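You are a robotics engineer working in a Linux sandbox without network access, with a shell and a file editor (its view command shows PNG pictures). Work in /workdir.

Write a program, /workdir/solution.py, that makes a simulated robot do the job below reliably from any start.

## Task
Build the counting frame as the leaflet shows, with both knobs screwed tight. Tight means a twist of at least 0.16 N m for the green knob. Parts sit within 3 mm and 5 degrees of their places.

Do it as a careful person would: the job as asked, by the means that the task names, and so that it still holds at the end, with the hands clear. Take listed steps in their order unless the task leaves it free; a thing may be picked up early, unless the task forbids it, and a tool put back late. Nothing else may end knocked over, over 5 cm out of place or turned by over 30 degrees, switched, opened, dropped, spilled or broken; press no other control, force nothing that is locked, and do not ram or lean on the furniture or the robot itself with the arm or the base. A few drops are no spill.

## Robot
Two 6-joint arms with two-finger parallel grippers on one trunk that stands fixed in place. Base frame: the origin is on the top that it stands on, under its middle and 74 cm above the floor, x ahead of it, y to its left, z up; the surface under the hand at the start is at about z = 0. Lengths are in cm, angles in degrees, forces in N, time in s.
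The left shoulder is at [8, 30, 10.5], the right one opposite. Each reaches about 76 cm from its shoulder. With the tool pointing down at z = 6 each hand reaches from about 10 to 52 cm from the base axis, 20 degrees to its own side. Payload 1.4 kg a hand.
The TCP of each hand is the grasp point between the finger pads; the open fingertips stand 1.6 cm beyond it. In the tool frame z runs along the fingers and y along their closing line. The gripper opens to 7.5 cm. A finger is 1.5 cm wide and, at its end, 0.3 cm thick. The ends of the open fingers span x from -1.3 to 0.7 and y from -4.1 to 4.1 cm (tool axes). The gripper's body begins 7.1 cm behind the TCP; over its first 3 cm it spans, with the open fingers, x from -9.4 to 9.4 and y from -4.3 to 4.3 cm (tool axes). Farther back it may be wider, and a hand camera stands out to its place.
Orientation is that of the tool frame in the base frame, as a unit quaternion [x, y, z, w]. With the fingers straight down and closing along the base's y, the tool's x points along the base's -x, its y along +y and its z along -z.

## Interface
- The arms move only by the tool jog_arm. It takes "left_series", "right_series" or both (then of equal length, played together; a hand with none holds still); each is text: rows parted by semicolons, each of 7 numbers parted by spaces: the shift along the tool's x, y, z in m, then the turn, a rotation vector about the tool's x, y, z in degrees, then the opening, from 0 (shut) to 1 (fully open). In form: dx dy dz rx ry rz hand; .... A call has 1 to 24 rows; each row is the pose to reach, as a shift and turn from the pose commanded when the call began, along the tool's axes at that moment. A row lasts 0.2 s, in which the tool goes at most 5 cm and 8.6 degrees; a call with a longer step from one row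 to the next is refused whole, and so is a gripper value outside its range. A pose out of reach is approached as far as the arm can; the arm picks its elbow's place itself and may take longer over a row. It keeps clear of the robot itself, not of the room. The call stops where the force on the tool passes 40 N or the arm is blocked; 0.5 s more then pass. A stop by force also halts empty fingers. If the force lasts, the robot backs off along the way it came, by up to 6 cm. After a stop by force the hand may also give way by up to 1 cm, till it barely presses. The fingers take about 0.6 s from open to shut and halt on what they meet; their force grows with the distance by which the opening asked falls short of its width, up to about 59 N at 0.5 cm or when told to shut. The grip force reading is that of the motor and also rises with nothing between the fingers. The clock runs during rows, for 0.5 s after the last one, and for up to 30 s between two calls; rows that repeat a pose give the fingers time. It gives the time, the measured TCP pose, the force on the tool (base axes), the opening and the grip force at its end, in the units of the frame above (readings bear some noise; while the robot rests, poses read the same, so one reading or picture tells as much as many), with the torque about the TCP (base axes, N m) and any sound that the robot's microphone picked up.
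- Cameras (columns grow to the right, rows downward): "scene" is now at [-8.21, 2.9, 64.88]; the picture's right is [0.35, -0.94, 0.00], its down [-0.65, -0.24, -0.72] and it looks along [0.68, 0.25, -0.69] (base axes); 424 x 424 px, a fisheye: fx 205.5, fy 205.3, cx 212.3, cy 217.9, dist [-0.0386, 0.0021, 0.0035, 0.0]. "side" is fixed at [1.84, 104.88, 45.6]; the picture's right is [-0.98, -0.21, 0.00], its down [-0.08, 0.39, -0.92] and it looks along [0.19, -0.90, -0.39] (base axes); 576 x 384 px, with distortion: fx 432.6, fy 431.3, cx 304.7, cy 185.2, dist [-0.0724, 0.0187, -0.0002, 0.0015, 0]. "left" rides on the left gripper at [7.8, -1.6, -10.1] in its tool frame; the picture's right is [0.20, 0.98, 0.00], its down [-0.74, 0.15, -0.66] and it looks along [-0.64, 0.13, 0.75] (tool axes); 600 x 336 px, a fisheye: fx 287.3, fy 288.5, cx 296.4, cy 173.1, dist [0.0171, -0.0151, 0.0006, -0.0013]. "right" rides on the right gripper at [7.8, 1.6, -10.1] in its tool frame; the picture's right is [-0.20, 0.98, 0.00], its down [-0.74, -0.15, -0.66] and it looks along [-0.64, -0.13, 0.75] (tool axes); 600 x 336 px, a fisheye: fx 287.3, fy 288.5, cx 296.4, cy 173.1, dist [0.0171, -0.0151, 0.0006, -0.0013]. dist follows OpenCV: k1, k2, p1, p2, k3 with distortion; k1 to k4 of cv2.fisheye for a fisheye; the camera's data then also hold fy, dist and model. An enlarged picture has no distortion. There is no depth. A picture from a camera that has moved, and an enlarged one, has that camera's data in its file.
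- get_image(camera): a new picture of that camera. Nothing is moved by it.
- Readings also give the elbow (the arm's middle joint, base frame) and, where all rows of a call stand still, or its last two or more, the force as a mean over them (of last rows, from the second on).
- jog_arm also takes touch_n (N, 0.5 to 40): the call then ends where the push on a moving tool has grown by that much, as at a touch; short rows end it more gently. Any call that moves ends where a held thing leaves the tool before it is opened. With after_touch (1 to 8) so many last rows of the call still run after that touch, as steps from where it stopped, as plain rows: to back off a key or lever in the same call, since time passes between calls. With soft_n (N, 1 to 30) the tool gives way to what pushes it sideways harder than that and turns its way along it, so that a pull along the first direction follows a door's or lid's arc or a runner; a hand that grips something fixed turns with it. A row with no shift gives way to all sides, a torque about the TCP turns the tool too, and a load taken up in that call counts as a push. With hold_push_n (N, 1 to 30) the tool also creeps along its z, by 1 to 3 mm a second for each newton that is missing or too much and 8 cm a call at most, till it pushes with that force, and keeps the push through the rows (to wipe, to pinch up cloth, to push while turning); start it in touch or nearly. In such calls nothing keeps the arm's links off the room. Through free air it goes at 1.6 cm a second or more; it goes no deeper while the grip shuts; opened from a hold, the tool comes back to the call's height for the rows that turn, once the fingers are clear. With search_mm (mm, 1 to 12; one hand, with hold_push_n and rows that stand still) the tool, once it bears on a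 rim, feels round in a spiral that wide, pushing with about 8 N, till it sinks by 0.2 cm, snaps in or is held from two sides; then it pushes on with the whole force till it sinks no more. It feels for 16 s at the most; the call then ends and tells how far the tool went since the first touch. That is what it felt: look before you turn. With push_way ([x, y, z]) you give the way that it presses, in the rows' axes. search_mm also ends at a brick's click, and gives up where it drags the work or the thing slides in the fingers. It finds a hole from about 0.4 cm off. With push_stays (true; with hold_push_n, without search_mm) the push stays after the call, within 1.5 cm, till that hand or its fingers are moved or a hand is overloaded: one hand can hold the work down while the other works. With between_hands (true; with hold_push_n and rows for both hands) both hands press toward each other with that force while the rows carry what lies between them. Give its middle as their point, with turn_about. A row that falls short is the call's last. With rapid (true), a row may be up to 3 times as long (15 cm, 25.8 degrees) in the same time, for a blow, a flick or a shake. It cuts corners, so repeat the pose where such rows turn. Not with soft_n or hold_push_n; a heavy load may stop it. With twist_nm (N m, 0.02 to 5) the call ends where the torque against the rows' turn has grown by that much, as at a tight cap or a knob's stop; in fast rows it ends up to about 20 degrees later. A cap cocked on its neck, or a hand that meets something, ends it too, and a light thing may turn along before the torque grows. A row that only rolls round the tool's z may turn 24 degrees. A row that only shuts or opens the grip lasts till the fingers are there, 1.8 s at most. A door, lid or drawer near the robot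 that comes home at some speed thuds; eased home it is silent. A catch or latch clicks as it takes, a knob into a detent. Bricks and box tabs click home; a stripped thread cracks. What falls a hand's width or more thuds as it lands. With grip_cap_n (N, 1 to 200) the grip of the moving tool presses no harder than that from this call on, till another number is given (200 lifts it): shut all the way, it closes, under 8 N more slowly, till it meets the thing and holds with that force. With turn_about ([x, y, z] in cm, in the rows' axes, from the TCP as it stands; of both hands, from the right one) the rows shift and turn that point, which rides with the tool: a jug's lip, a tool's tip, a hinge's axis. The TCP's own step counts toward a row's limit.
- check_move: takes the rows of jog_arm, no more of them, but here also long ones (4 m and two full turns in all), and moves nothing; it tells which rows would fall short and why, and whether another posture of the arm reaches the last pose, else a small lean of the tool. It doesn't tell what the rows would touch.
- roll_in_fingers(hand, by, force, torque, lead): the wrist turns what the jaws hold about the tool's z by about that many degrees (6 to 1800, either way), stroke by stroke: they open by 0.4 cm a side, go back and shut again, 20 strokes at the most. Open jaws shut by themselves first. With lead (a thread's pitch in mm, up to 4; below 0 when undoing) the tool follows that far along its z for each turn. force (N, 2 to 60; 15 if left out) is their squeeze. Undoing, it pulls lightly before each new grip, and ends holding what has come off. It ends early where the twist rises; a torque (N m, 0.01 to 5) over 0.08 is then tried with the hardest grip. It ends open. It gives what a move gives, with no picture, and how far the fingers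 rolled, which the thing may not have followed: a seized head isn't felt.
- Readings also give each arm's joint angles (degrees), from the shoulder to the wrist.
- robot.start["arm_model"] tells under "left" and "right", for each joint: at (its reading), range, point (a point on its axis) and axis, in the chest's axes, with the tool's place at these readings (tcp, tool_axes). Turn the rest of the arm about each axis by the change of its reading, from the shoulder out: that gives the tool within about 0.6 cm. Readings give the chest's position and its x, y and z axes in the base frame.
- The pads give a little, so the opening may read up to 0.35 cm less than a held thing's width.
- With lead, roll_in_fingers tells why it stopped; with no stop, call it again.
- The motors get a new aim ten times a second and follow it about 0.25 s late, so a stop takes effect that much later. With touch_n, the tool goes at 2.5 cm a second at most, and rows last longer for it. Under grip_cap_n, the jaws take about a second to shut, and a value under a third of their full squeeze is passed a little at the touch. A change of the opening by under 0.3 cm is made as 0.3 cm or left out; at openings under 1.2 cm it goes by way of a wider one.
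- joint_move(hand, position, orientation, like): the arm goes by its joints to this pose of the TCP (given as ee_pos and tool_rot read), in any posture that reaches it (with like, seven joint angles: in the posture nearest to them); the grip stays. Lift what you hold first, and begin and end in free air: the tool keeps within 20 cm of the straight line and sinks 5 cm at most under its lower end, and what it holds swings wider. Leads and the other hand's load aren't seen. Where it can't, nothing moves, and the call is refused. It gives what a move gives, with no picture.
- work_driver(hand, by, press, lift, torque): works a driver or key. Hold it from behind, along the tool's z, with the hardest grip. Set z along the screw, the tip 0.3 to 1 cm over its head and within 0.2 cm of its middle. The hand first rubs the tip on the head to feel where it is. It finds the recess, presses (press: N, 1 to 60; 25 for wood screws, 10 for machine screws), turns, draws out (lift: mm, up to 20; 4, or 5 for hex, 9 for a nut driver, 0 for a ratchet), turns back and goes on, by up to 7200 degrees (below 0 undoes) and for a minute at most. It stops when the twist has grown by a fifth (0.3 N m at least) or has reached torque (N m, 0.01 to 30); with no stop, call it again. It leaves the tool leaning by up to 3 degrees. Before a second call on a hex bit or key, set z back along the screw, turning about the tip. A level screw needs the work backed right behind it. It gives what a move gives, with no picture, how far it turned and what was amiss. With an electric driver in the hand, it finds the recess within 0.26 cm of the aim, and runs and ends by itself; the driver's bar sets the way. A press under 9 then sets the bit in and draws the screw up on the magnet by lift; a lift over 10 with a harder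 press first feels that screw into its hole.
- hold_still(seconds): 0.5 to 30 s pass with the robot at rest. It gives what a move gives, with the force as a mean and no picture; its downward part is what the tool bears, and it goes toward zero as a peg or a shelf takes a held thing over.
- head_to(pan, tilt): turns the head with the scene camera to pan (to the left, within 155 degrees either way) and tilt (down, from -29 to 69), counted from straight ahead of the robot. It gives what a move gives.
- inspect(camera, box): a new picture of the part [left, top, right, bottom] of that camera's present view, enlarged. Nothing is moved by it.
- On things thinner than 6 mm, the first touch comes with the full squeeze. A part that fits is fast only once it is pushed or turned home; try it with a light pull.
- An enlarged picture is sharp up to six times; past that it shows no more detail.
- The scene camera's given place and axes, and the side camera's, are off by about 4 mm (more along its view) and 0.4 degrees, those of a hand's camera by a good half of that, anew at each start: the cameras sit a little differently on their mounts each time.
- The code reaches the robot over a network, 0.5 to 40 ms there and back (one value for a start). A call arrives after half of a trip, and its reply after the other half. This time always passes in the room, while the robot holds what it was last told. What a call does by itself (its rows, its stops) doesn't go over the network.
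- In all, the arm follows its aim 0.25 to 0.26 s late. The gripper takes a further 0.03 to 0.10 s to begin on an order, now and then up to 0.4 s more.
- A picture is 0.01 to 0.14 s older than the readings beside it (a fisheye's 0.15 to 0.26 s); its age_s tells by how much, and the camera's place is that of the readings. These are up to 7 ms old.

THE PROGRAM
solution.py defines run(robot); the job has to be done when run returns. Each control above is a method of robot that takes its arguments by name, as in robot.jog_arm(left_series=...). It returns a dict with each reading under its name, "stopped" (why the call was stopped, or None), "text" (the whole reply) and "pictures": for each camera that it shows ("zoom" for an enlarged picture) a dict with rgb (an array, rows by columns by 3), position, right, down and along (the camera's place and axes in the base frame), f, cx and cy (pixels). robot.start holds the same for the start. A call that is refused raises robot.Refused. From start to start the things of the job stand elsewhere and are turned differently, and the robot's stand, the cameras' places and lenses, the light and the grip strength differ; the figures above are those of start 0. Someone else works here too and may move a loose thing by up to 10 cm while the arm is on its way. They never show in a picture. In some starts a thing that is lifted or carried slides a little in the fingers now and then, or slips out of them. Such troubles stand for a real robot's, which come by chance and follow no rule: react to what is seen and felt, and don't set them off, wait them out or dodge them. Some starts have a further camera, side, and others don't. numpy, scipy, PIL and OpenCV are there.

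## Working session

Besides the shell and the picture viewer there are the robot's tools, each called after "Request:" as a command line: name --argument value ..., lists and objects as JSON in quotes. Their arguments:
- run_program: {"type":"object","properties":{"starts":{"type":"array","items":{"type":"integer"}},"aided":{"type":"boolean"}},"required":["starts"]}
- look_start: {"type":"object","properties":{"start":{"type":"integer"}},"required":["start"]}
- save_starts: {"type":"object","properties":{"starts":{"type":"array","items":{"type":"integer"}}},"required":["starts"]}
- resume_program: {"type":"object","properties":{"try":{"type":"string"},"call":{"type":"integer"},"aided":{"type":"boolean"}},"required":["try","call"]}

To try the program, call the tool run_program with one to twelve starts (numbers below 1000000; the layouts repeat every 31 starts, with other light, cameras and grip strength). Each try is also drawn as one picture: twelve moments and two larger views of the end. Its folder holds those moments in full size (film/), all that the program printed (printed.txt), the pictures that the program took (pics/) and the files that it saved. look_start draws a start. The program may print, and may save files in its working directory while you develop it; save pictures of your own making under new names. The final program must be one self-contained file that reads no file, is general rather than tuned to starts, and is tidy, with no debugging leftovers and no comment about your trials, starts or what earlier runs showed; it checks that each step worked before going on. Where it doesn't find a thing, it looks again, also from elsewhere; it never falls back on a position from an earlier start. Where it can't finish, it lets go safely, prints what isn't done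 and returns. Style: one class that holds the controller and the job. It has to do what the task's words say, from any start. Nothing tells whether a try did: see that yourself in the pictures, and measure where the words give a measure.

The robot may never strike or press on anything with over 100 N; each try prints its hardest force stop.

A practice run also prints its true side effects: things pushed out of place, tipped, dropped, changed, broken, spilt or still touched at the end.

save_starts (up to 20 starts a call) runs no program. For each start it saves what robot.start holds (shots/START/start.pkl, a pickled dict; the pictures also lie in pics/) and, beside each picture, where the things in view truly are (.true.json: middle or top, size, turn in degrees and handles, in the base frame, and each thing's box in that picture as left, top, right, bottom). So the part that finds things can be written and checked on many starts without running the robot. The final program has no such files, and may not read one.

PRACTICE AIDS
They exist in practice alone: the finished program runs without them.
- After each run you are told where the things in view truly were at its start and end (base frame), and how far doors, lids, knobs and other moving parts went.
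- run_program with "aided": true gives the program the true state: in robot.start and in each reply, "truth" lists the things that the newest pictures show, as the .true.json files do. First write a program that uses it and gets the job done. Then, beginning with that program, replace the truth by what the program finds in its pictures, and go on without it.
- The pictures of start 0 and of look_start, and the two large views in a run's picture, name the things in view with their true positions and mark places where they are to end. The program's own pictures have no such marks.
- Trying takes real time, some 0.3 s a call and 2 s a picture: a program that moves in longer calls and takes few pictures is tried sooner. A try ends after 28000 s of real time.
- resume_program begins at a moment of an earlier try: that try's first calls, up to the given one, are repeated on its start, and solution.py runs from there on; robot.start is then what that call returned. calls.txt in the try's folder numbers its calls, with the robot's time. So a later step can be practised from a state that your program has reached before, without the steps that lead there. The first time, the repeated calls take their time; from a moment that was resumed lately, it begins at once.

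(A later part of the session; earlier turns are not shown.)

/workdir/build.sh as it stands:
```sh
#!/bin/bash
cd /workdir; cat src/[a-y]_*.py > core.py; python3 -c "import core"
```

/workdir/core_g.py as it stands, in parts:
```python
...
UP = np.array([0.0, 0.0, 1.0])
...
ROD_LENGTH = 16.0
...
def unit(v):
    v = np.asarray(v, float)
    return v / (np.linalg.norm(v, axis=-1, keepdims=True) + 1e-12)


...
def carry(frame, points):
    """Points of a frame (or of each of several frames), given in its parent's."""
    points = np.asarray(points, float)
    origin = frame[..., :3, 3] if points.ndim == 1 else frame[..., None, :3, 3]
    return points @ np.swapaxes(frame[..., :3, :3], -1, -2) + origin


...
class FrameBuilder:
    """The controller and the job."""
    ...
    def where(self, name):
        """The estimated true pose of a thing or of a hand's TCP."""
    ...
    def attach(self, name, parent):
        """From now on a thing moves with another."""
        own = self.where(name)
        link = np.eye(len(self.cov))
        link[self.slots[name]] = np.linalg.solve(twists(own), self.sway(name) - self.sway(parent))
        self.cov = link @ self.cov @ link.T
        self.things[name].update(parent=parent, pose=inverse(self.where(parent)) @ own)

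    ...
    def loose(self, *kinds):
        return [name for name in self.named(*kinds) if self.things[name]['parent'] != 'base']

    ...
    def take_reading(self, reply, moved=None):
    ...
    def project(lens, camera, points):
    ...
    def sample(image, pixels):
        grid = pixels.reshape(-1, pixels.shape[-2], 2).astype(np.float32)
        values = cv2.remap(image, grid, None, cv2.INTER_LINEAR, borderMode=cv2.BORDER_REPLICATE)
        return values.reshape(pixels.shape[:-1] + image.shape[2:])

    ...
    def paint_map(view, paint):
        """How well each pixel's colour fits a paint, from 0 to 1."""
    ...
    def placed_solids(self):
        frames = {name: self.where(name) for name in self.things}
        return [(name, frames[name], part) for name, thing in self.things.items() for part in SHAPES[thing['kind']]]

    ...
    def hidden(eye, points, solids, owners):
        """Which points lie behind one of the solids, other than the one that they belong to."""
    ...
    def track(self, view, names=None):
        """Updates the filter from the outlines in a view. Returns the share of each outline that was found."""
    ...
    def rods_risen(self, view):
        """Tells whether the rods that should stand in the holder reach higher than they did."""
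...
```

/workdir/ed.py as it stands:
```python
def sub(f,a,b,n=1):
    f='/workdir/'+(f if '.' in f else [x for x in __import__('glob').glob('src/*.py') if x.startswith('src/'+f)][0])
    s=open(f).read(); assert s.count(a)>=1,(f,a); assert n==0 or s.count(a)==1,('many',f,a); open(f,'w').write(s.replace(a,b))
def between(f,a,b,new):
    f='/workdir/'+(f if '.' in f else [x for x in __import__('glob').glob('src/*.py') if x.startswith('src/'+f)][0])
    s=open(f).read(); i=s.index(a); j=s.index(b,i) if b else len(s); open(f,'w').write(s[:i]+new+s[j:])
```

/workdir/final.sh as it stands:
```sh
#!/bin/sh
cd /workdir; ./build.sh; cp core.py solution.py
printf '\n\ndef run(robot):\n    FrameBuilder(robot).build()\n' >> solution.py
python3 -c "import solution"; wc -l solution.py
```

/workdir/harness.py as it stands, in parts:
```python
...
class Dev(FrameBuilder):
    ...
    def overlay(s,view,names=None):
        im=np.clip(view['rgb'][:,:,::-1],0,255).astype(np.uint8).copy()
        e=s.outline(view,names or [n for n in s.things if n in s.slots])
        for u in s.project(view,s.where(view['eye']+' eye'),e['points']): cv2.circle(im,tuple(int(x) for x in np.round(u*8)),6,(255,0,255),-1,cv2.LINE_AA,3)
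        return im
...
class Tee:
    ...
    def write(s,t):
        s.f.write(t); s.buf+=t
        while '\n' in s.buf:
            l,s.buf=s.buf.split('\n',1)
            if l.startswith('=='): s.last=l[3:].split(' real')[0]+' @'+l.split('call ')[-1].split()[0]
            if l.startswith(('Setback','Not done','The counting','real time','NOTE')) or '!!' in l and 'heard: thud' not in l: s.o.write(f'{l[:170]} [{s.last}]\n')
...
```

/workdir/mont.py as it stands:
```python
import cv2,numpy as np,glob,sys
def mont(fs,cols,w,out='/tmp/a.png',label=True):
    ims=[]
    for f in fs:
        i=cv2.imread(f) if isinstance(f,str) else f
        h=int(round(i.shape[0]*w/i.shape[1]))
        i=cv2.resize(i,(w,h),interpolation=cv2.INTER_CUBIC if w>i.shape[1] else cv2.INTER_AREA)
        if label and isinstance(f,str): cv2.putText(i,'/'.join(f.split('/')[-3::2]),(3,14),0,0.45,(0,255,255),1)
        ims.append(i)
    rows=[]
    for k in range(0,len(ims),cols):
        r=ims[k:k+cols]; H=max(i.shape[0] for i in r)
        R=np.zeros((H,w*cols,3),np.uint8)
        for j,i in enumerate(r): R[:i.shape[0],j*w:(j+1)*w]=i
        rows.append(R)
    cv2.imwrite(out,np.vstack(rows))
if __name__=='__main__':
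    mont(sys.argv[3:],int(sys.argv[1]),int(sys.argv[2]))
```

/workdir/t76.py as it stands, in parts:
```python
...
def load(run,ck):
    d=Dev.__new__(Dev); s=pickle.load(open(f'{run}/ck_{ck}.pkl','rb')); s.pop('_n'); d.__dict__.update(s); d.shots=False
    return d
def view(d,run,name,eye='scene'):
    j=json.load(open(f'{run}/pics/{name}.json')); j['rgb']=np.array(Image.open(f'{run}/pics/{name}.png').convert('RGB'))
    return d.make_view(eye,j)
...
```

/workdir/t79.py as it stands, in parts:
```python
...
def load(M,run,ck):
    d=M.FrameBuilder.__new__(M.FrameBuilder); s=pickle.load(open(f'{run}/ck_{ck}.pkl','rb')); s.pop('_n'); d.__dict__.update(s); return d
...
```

```bash
cd /workdir && for r in 039_start23 040_start16 045_start130; do echo == $r; grep -n -B7 "sticks in the holder" runs/$r/log.txt | cut -c1-200; ls runs/$r/pics 2>/dev/null | wc -l; done
```

```text
== 039_start23
74-  [59] confirm right ('rod 1',) 0.63/68 | 0.63/68 [0.   0.01 0.  ] 
75-  [60] glide [0.03 0.   0.18] rot [ 0.2 -0.2  0. ] F [-0.2, 1.9, 3.4]
76-  [60] at rod 1: true [30.2, -20.1, 8.5] yaw -79.0 tilt 0 | est-true [ 0.16  0.03 -0.07] lean 1.5
77-  [61] see right f287 base:0.51/103 [0. 0. 0.] rod 1:0.58/79 [-0.03 -0.01 -0.  ]
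78-  [63] glide [-0.06 -0.05  0.15] rot [ 0.3 -0.1  0. ] F [-4.0, -0.3, -4.2]
79-  [64] glide [-0.05  0.03  0.1 ] rot [ 0.1 -0.1  0.3] F [-3.1, -2.2, -4.5]
80-  [66] glide [0.01 0.04 0.08] rot [ 0.  -0.1  0.3] F [3.7, 0.9, 3.2]
81:Setback: the rod 1 sticks in the holder.
666
== 040_start16
89-  [81] confirm scene ('rod 1',) 0.11/51 + 0.65/50 | 0.08/53 + 0.63/51 | 0.28/23 + 0.38/28 [-0.01 -0.28 -0.  ] 
90-  [82] glide [ 0.16 -0.01  0.03] rot [ 0.  -0.2 -0.1] F [0.3, 0.2, 2.4]
91-  [82] at rod 1: true [31.0, -47.9, 8.5] yaw -89.0 tilt 0 | est-true [-0.13 -0.41 -0.02] lean 0.2
92-  [83] see right f287 rod 1:0.67/54 [ 0.   -0.01 -0.  ]
93-  [85] glide [0.1  0.02 0.  ] rot [-0.1 -0.  -0. ] F [4.0, -0.9, 2.7]
94-  [86] glide [-0.03 -0.03 -0.04] rot [0.  0.4 0.1] F [-1.8, 2.4, -2.4]
95-  [88] glide [-0.14  0.02  0.52] rot [-0.5 -0.8  0. ] F [3.3, 0.0, 3.2]
96:Setback: the rod 1 sticks in the holder.
238
== 045_start130
99-  [45] confirm scene ('rod 3',) 0.80/51 + 0.28/44 | 0.80/51 + 0.26/44 | 0.81/51 + 0.26/44 [-0.02 -0.01 -0.  ] 
100-  [46] glide [0.02 0.06 0.13] rot [-0.  -0.2 -0.1] F [1.5, 1.0, 3.4]
101-  [46] at rod 3: true [37.7, -3.8, 8.5] yaw -61.0 tilt 0 | est-true [-0.36 -0.3   0.  ] lean 1.0
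102-  [47] see left f287 rod 3:0.21/49 [-0.01  0.01 -0.  ]
103-  [49] glide [0.09 0.18 0.12] rot [-0.2 -0.2 -0. ] F [7.2, -4.3, 2.6]
104-  [50] glide [0.17 0.08 0.05] rot [-0.2 -0.2  0.1] F [-5.9, 6.4, -4.6]
105-  [52] glide [0.15 0.06 0.13] rot [-0.  -0.1  0.2] F [7.6, -6.0, 4.0]
106:Setback: the rod 3 sticks in the holder.
724
```

```bash
cd /workdir && cat > t80.py <<'EOF'
import pickle,glob,os,sys
def pics(run):
    log=pickle.load(open(f'{run}/log.pkl','rb'))
    calls=[n for n,name,k,r in log if name in('get_image','inspect')]
    files=sorted(glob.glob(f'{run}/pics/*.png'),key=lambda f:int(os.path.basename(f).split('_')[0]))
    files=[f for f in files if not os.path.basename(f).startswith('000')]
    return dict(zip(calls,files)),log
if __name__=='__main__':
    out=[]
    for run,a,b in(('039_start23',61,65),('040_start16',83,87),('045_start130',47,51)):
        p,log=pics('runs/'+run); out+=[p[a],p[b]]
    print(' '.join(out))
EOF
f=$(python3 t80.py); echo $f; python3 mont.py 2 750 $f
```

```text
runs/039_start23/pics/073_right.png runs/039_start23/pics/078_right.png runs/040_start16/pics/107_right.png runs/040_start16/pics/111_right.png runs/045_start130/pics/060_left.png runs/045_start130/pics/064_left.png
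```

View /tmp/a.png

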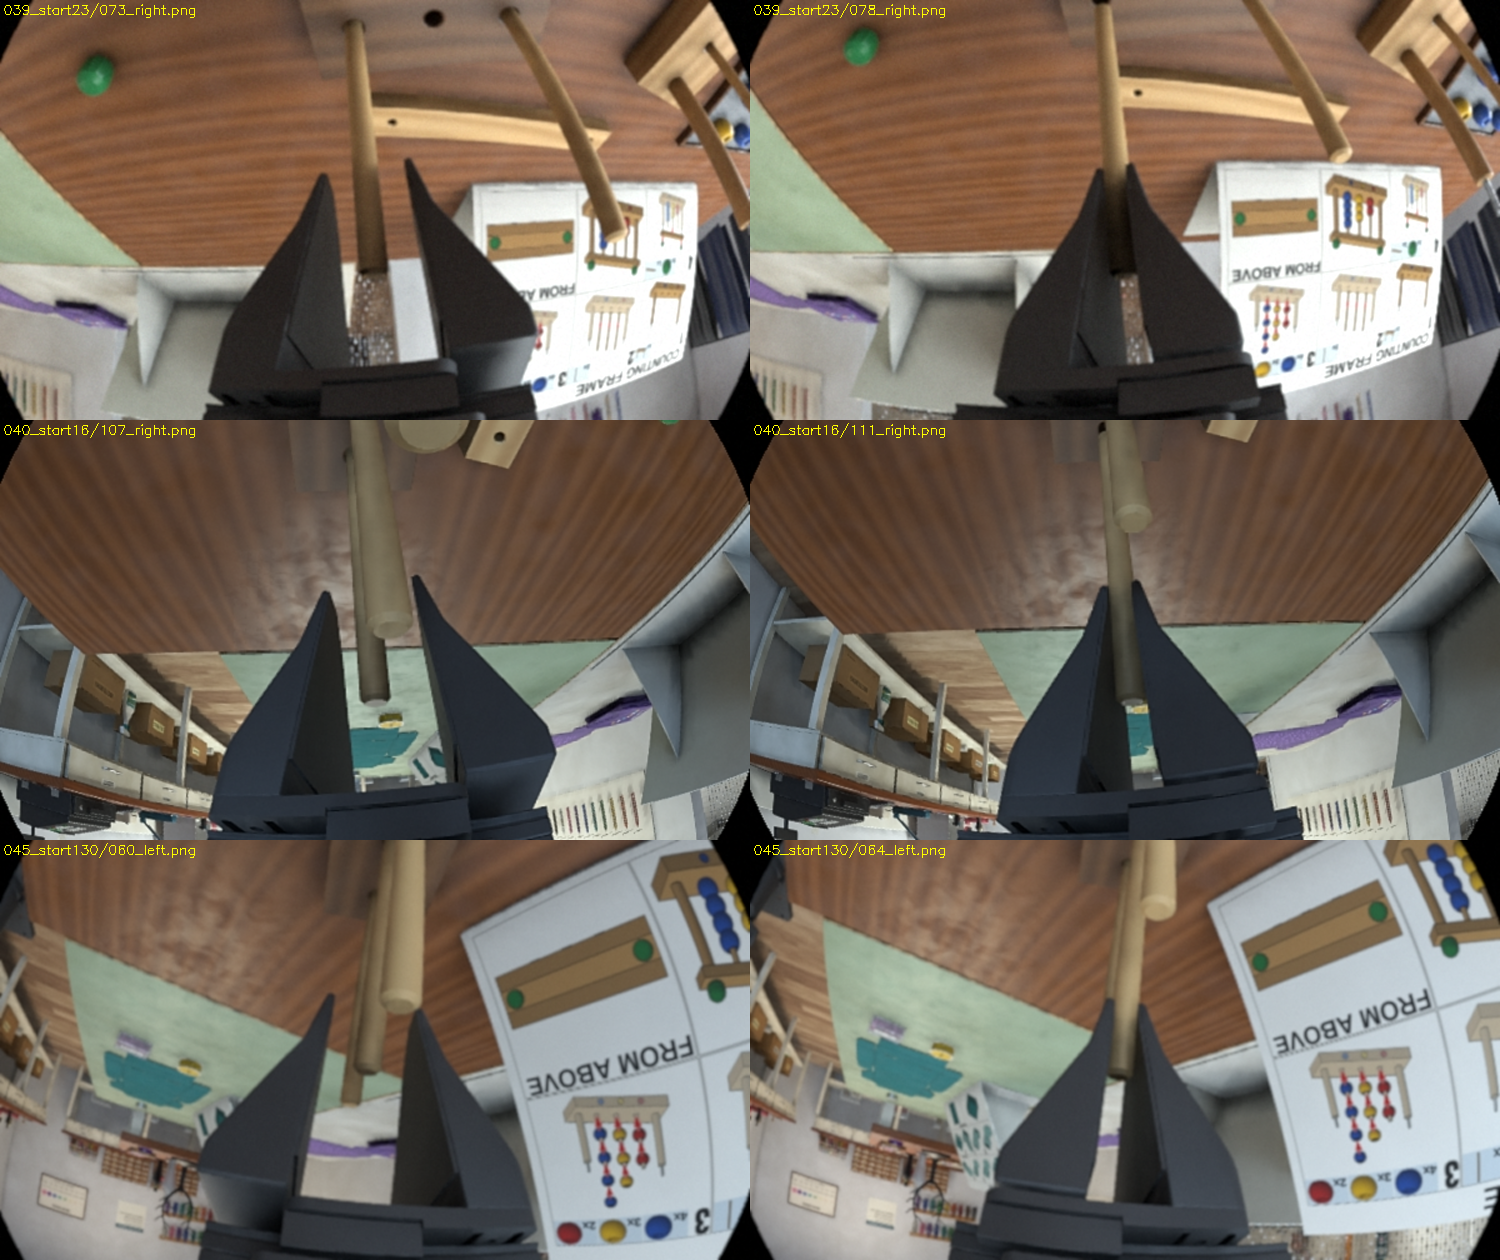

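```bash
cd /workdir && grep -ln "risen\|stuck\|holder" t*.py | xargs ls -la --time-style=full-iso | awk '{print $6,$7,$9}'; for r in $(ls runs | awk -F_ '{print $1}' | uniq); do d=$(ls -d runs/${r}_* | head -1); echo -n "$r($(ls -d runs/${r}_* | wc -l)) $(date -r $d/calls.txt +%d-%H:%M 2>/dev/null); "; done; echo; for f in core_?.py fallback_031.py; do echo $f $(grep -c rods_risen $f) $(date -r $f +%d-%H:%M); done; python3 - <<'EOF'
# find tries in which a rod that was not held rose together with a held one
import pickle,glob
for f in sorted(glob.glob('/workdir/runs/*/log.pkl')):
    try: log=pickle.load(open(f,'rb'))
    except Exception: continue
    for n,name,k,r in log[:330]:
        t=[x for x in r.get('truth') or [] if 'rod' in x['name']]
        if sum(x['centre'][2]>9.3 for x in t)>1: print(f,n,name,[(x['centre'],x['tilt']) for x in t]); break
EOF
```

```text
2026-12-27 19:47:07.934434227 t25.py
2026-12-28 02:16:41.216505361 t57.py
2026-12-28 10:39:01.686861828 t79.py
003(1) 01-00:00; 004(3) 01-00:00; 005(1) 01-00:00; 006(3) 01-00:00; 007(1) 01-00:00; 008(1) 01-00:00; 009(1) 01-00:00; 010(2) 01-00:00; 011(1) 01-00:00; 012(3) 01-00:00; 013(1) 01-00:00; 014(1) 01-00:00; 015(1) 01-00:00; 016(1) 01-00:00; 017(1) 01-00:00; 018(1) 01-00:00; 019(1) 01-00:00; 020(2) 01-00:00; 021(8) 01-00:00; 022(1) 01-00:00; 023(1) ; 024(1) 01-00:00; 025(1) 01-00:00; 026(1) 01-00:00; 027(1) 01-00:00; 028(4) 01-00:00; 029(4) 01-00:00; 030(2) 01-00:00; 031(2) 01-00:00; 032(1) 01-00:00; 033(1) 01-00:00; 034(1) 01-00:00; 035(4) 01-00:00; 036(6) 01-00:00; 037(1) 01-00:00; 038(1) 01-00:00; 039(12) 01-00:00; 040(12) 01-00:00; 041(12) 01-00:00; 042(12) 01-00:00; 043(12) 01-00:00; 044(12) 01-00:00; 045(12) 01-00:00; 046(1) 01-00:00; 047(1) 01-00:00; 048(12) 01-00:00; 049(1) 01-00:00; 050(12) 01-00:00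; 051(12) 01-00:00; 052(12) 01-00:00; 053(1) 01-00:00; 054(12) 01-00:00; 
core_b.py 0 27-22:03
core_c.py 0 27-22:03
core_d.py 0 27-23:05
core_e.py 0 28-00:33
core_f.py 0 28-01:34
core_g.py 2 28-02:26
fallback_031.py 0 27-23:35Traceback (most recent call last):
  File "<stdin>", line 6, in <module>
ValueError: too many values to unpack (expected 4)
```

```bash
cd /workdir && cat t57.py; python3 - <<'EOF'
import pickle,glob
for f in sorted(glob.glob('/workdir/runs/*/log.pkl')):
    try: log=pickle.load(open(f,'rb'))
    except Exception: continue
    for e in log[:330]:
        if len(e)!=4: break
        n,name,k,r=e
        t=[x for x in r.get('truth') or [] if 'rod' in x['name']]
        if sum(x['centre'][2]>9.3 for x in t)>1: print(f,n,name,[(x['centre'],x['tilt']) for x in t]); break
EOF
```

```text
from t56 import *
import sys
def test(cls,runs,show=False):
    E=[]; ims=[]
    for run in runs:
        b,views,tr=survey_state(run); b.__class__=cls
        tb=[t for t in tr if 'base' in t['name']][0]; eb=carry(b.where('base'),[0,0,9.3])-tb['centre']
        for n in b.named('rod','holder'): del b.things[n]
        b.tiles=views; b.find_things(views); b.place_stands()
        out=f'{run[5:]:12}'
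        for n in b.named('rod'):
            c=carry(b.where(n),[0,0,8]); t=min([t for t in tr if 'rod' in t['name']],key=lambda t:np.linalg.norm(c-t['centre']))
            o=unit((c-b.head[:3,3])*[1,1,0]); e=c-t['centre']-eb; sd=b.doubt(n,'base',c)
            E.append((e@o,e@np.cross(UP,o),lean(b.where(n))-t['tilt'])); out+=f' | {E[-1][0]:5.2f} {E[-1][1]:5.2f} {t["tilt"]}/{lean(b.where(n)):.1f}'
        if show: print(out)
    E=np.array(E); print(cls.__name__,len(E),'mean',E.mean(0),'sd',E.std(0),'max',np.abs(E).max(0))
RUNS=sorted(glob.glob('runs/039_*')+[r for r in glob.glob('runs/036_*') if r[-2:] in('t5','t7','11')]+[r for r in glob.glob('runs/035_*') if r[-2:] in('12','14','15')])
if __name__=='__main__': test(Dev,RUNS,True)
/workdir/runs/014_start0/log.pkl 181 jog_arm [([0.5, 58.2, 22.7], 11), ([35.5, -2.8, 8.5], 0), ([34.8, -7.3, 11.5], 0)]
/workdir/runs/036_start2/log.pkl 32 jog_arm [([47.3, -16.9, 11.1], 5), ([47.6, -22.2, 10.1], 13), ([47.1, -26.9, 9.7], 13)]
```

```bash
cd /workdir && ls runs/036_start2/*.pkl | head -30 | xargs -n1 basename | tr '\n' ' '; python3 - <<'EOF'
from t80 import *
p,log=pics('runs/036_start2')
print({k:os.path.basename(v) for k,v in p.items() if 24<k<40})
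EOF
```

```text
ck_23.pkl ck_244.pkl ck_439.pkl ck_671.pkl ck_780.pkl ck_788.pkl log.pkl tr_0001.pkl tr_0004.pkl tr_0023.pkl tr_0026.pkl tr_0028.pkl tr_0030.pkl tr_0033.pkl tr_0036.pkl tr_0042.pkl tr_0043.pkl tr_0044.pkl tr_0050.pkl tr_0051.pkl tr_0052.pkl tr_0058.pkl tr_0059.pkl tr_0060.pkl tr_0066.pkl tr_0067.pkl tr_0068.pkl tr_0071.pkl tr_0077.pkl tr_0078.pkl {26: '031_right.png', 28: '034_right.png', 30: '036_right.png', 33: '039_right.png', 36: '043_right.png'}
```

```bash
cd /workdir && cat > /tmp/e.py <<'EOF'
from ed import sub
sub('f','''        """Tells whether the rods that should stand in the holder reach higher than they did."""
        camera, fits = self.where(view['eye'] + ' eye'), []
        for rod in self.loose('rod'):
            if self.things[rod]['parent'] is None:
                axis = carry(self.where(rod), np.outer(ROD_LENGTH + np.linspace(0.8, 1.8, 6), UP))
                across = unit(np.cross(axis[0] - camera[:3, 3], UP))
                pixels = self.project(view, camera, axis + np.linspace(-1.5, 1.5, 11)[:, None, None] * across)
                wood = self.sample(self.paint_map(view, 'wood'), pixels).mean(1)
                fits.append(wood[3:-3].max() - wood[[0, -1]].max())
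        return len(fits) > 0 and np.mean(fits) > 0.65
''','''        """Tells whether the rods that should stand in the holder reach higher than they did.

        A rod counts only if no other thing is in line with the room above it.
        """
        camera, fits = self.where(view['eye'] + ' eye'), []
        eye = camera[:3, 3]
        for rod in self.loose('rod'):
            axis = carry(self.where(rod), np.outer(ROD_LENGTH + np.linspace(0.8, 1.8, 6), UP))
            points = axis + np.linspace(-1.5, 1.5, 11)[:, None, None] * unit(np.cross(axis[0] - eye, UP))
            far = eye + 100 * unit(points[2:-2].reshape(-1, 3) - eye)
            if self.things[rod]['parent'] is None and not self.hidden(eye, far, self.placed_solids(), -1).any():
                wood = self.sample(self.paint_map(view, 'wood'), self.project(view, camera, points)).mean(1)
                fits.append(wood[3:-3].max() - wood[[0, -1]].max())
        return len(fits) > 0 and np.mean(fits) > 0.65
''')
EOF
PYTHONPATH=. python3 /tmp/e.py && ./build.sh && cat > t81.py <<'EOF'
from t76 import *
from t80 import pics
import core_g
sys.path.insert(0,'/tmp'); import core_before as A
d=Dev.__new__(Dev); s=pickle.load(open('runs/036_start2/tr_0033.pkl','rb')); d.__dict__.update(s)
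v=view(d,'runs/036_start2','039_right','right')
print('true case: old',A.FrameBuilder.rods_risen(d,v),'new',d.rods_risen(v), [(n,t['parent']) for n,t in d.things.items() if t['kind']=='rod'])
cv2.imwrite('/tmp/a.png',cv2.resize(d.overlay(v),None,fx=2,fy=2))
# false alarms: replay the recorded replies up to the check
class Stop(Exception): pass
class Replay:
    Refused=KeyError
    def __init__(s,run,n): s.p,log=pics(run); s.log=[e for e in log if e[0]>n]; s.run=run; s.n=n; s.truth=None; s.t=0
    def __getattr__(s,name):
        def call(**k):
            while s.log[0][1]!=name: s.log.pop(0)
            n,_,kk,r=s.log.pop(0); r=dict(r); s.n=n
            if n in s.p:
                f=s.p[n]; j=json.load(open(f[:-4]+'.json')); j['rgb']=np.array(Image.open(f).convert('RGB')); r['pictures']={f[:-4].split('_')[-1]:j}
            return r
        return call
def at_check(run,ck,call):
    d=load(run,ck); p,log=pics(run); d.__dict__.setdefault('setbacks',0)
    r={n:r for n,_,_,r in log}; hand=p[call][:-4].split('_')[-1]
    d.take_reading(r[call-3]); t=d.where(hand)[:3,3]
    rod=min(d.loose('rod'),key=lambda n:np.linalg.norm(d.where(n)[:2,3]-t[:2]))
    before=max(n for n in p if n<call); d.take_reading(r[before]); d.track(view(d,run,os.path.basename(p[before])[:-4],hand))
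    d.take_reading(r[call-3]); d.attach(rod,hand); d.take_reading(r[call-1],hand)
    v=view(d,run,os.path.basename(p[call])[:-4],hand)
    print(run,rod,'old',A.FrameBuilder.rods_risen(d,v),'new',d.rods_risen(v))
for run,call in(('039_start23',65),('040_start16',87),('045_start130',51)):
    run='runs/'+run; ck=max(n for n in (int(f.split('_')[-1][:-4]) for f in glob.glob(run+'/ck_*.pkl')) if n<call)
    at_check(run,ck,call)
EOF
python3 t81.py
```

```text
true case: old True new True [('rod 1', 'right'), ('rod 2', None), ('rod 3', None)]Traceback (most recent call last):
  File "/workdir/t81.py", line 33, in <module>
    at_check(run,ck,call)
    ~~~~~~~~^^^^^^^^^^^^^
  File "/workdir/t81.py", line 27, in at_check
    before=max(n for n in p if n<call); d.take_reading(r[before]); d.track(view(d,run,os.path.basename(p[before])[:-4],hand))
                                        ~~~~~~~~~~~~~~^^^^^^^^^^^
  File "/workdir/core.py", line 502, in take_reading
    coarse = np.array(reply[hand + '_joint angles'])[JOINTS]
                      ~~~~~^^^^^^^^^^^^^^^^^^^^^^^^
KeyError: 'left_joint angles'
```

View /tmp/a.png

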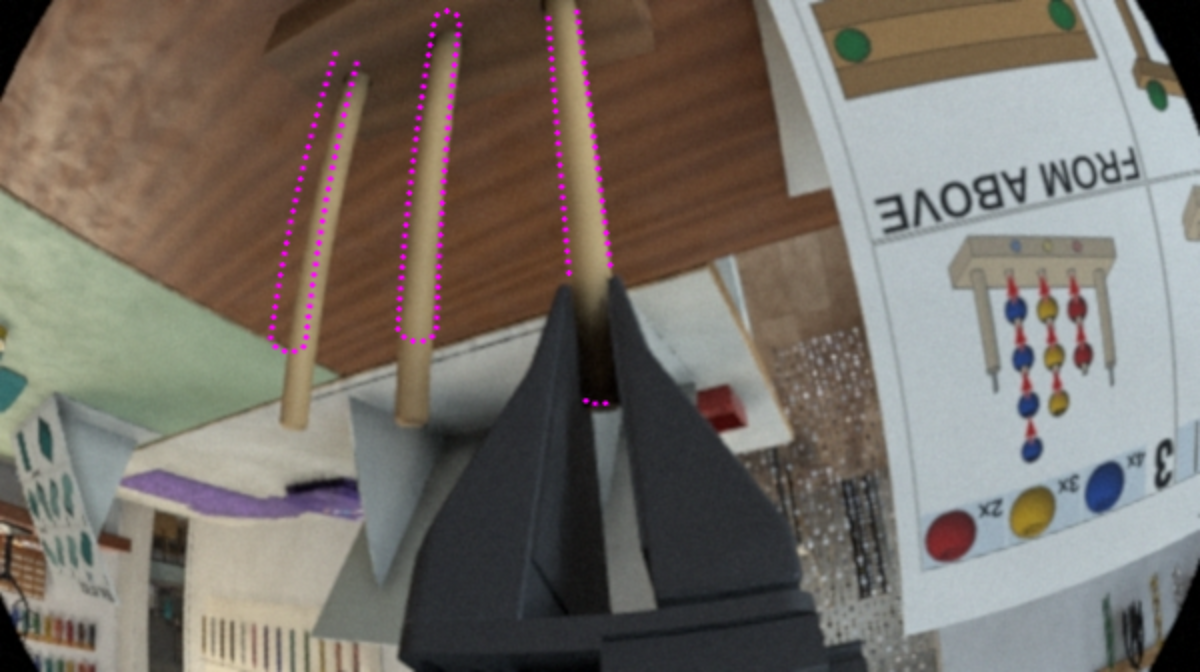

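```bash
cd /workdir && python3 - <<'EOF'
s=open('t81.py').read()
s=s.replace("r={n:r for n,_,_,r in log};","r={n:[q for m,a,_,q in log if m<=n and a=='jog_arm'][-1] for n in range(call-8,call+1)};")
open('t81.py','w').write(s)
EOF
python3 t81.py
```

```text
true case: old True new True [('rod 1', 'right'), ('rod 2', None), ('rod 3', None)]Traceback (most recent call last):
  File "/workdir/t81.py", line 33, in <module>
    at_check(run,ck,call)
    ~~~~~~~~^^^^^^^^^^^^^
  File "/workdir/t81.py", line 27, in at_check
    before=max(n for n in p if n<call); d.take_reading(r[before]); d.track(view(d,run,os.path.basename(p[before])[:-4],hand))
                                                                   ~~~~~~~^^^^^^^^^^^^^^^^^^^^^^^^^^^^^^^^^^^^^^^^^^^^^^^^^^^
  File "/workdir/harness.py", line 40, in track
    pickle.dump({k:v for k,v in s.__dict__.items() if k!='robot'}|{'_n':s.robot.n,'_names':names,'_view':{k:(v.astype(np.uint8) if k=='rgb' else v) for k,v in view.items() if k in('rgb','eye','given','focal','centre','fisheye')}},open(f'tr_{s.robot.n:04d}.pkl','wb'))
                                                                        ^^^^^^^
AttributeError: 'Dev' object has no attribute 'robot'. Did you mean: 'room'?
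```

```bash
cd /workdir && sed -i 's/d.shots=False$/d.shots=False; d.dump=False/' t76.py && python3 t81.py; ls tr_*.pkl 2>/dev/null
```

```text
true case: old True new True [('rod 1', 'right'), ('rod 2', None), ('rod 3', None)]
runs/039_start23 rod 1 old True new False
runs/040_start16 rod 1 old True new False
runs/045_start130 rod 3 old True new False
```

```bash
cd /workdir && cp candidate_054.py fallback_054.py && ./final.sh && cp solution.py candidate_055.py
```

```text
2083 solution.py
```

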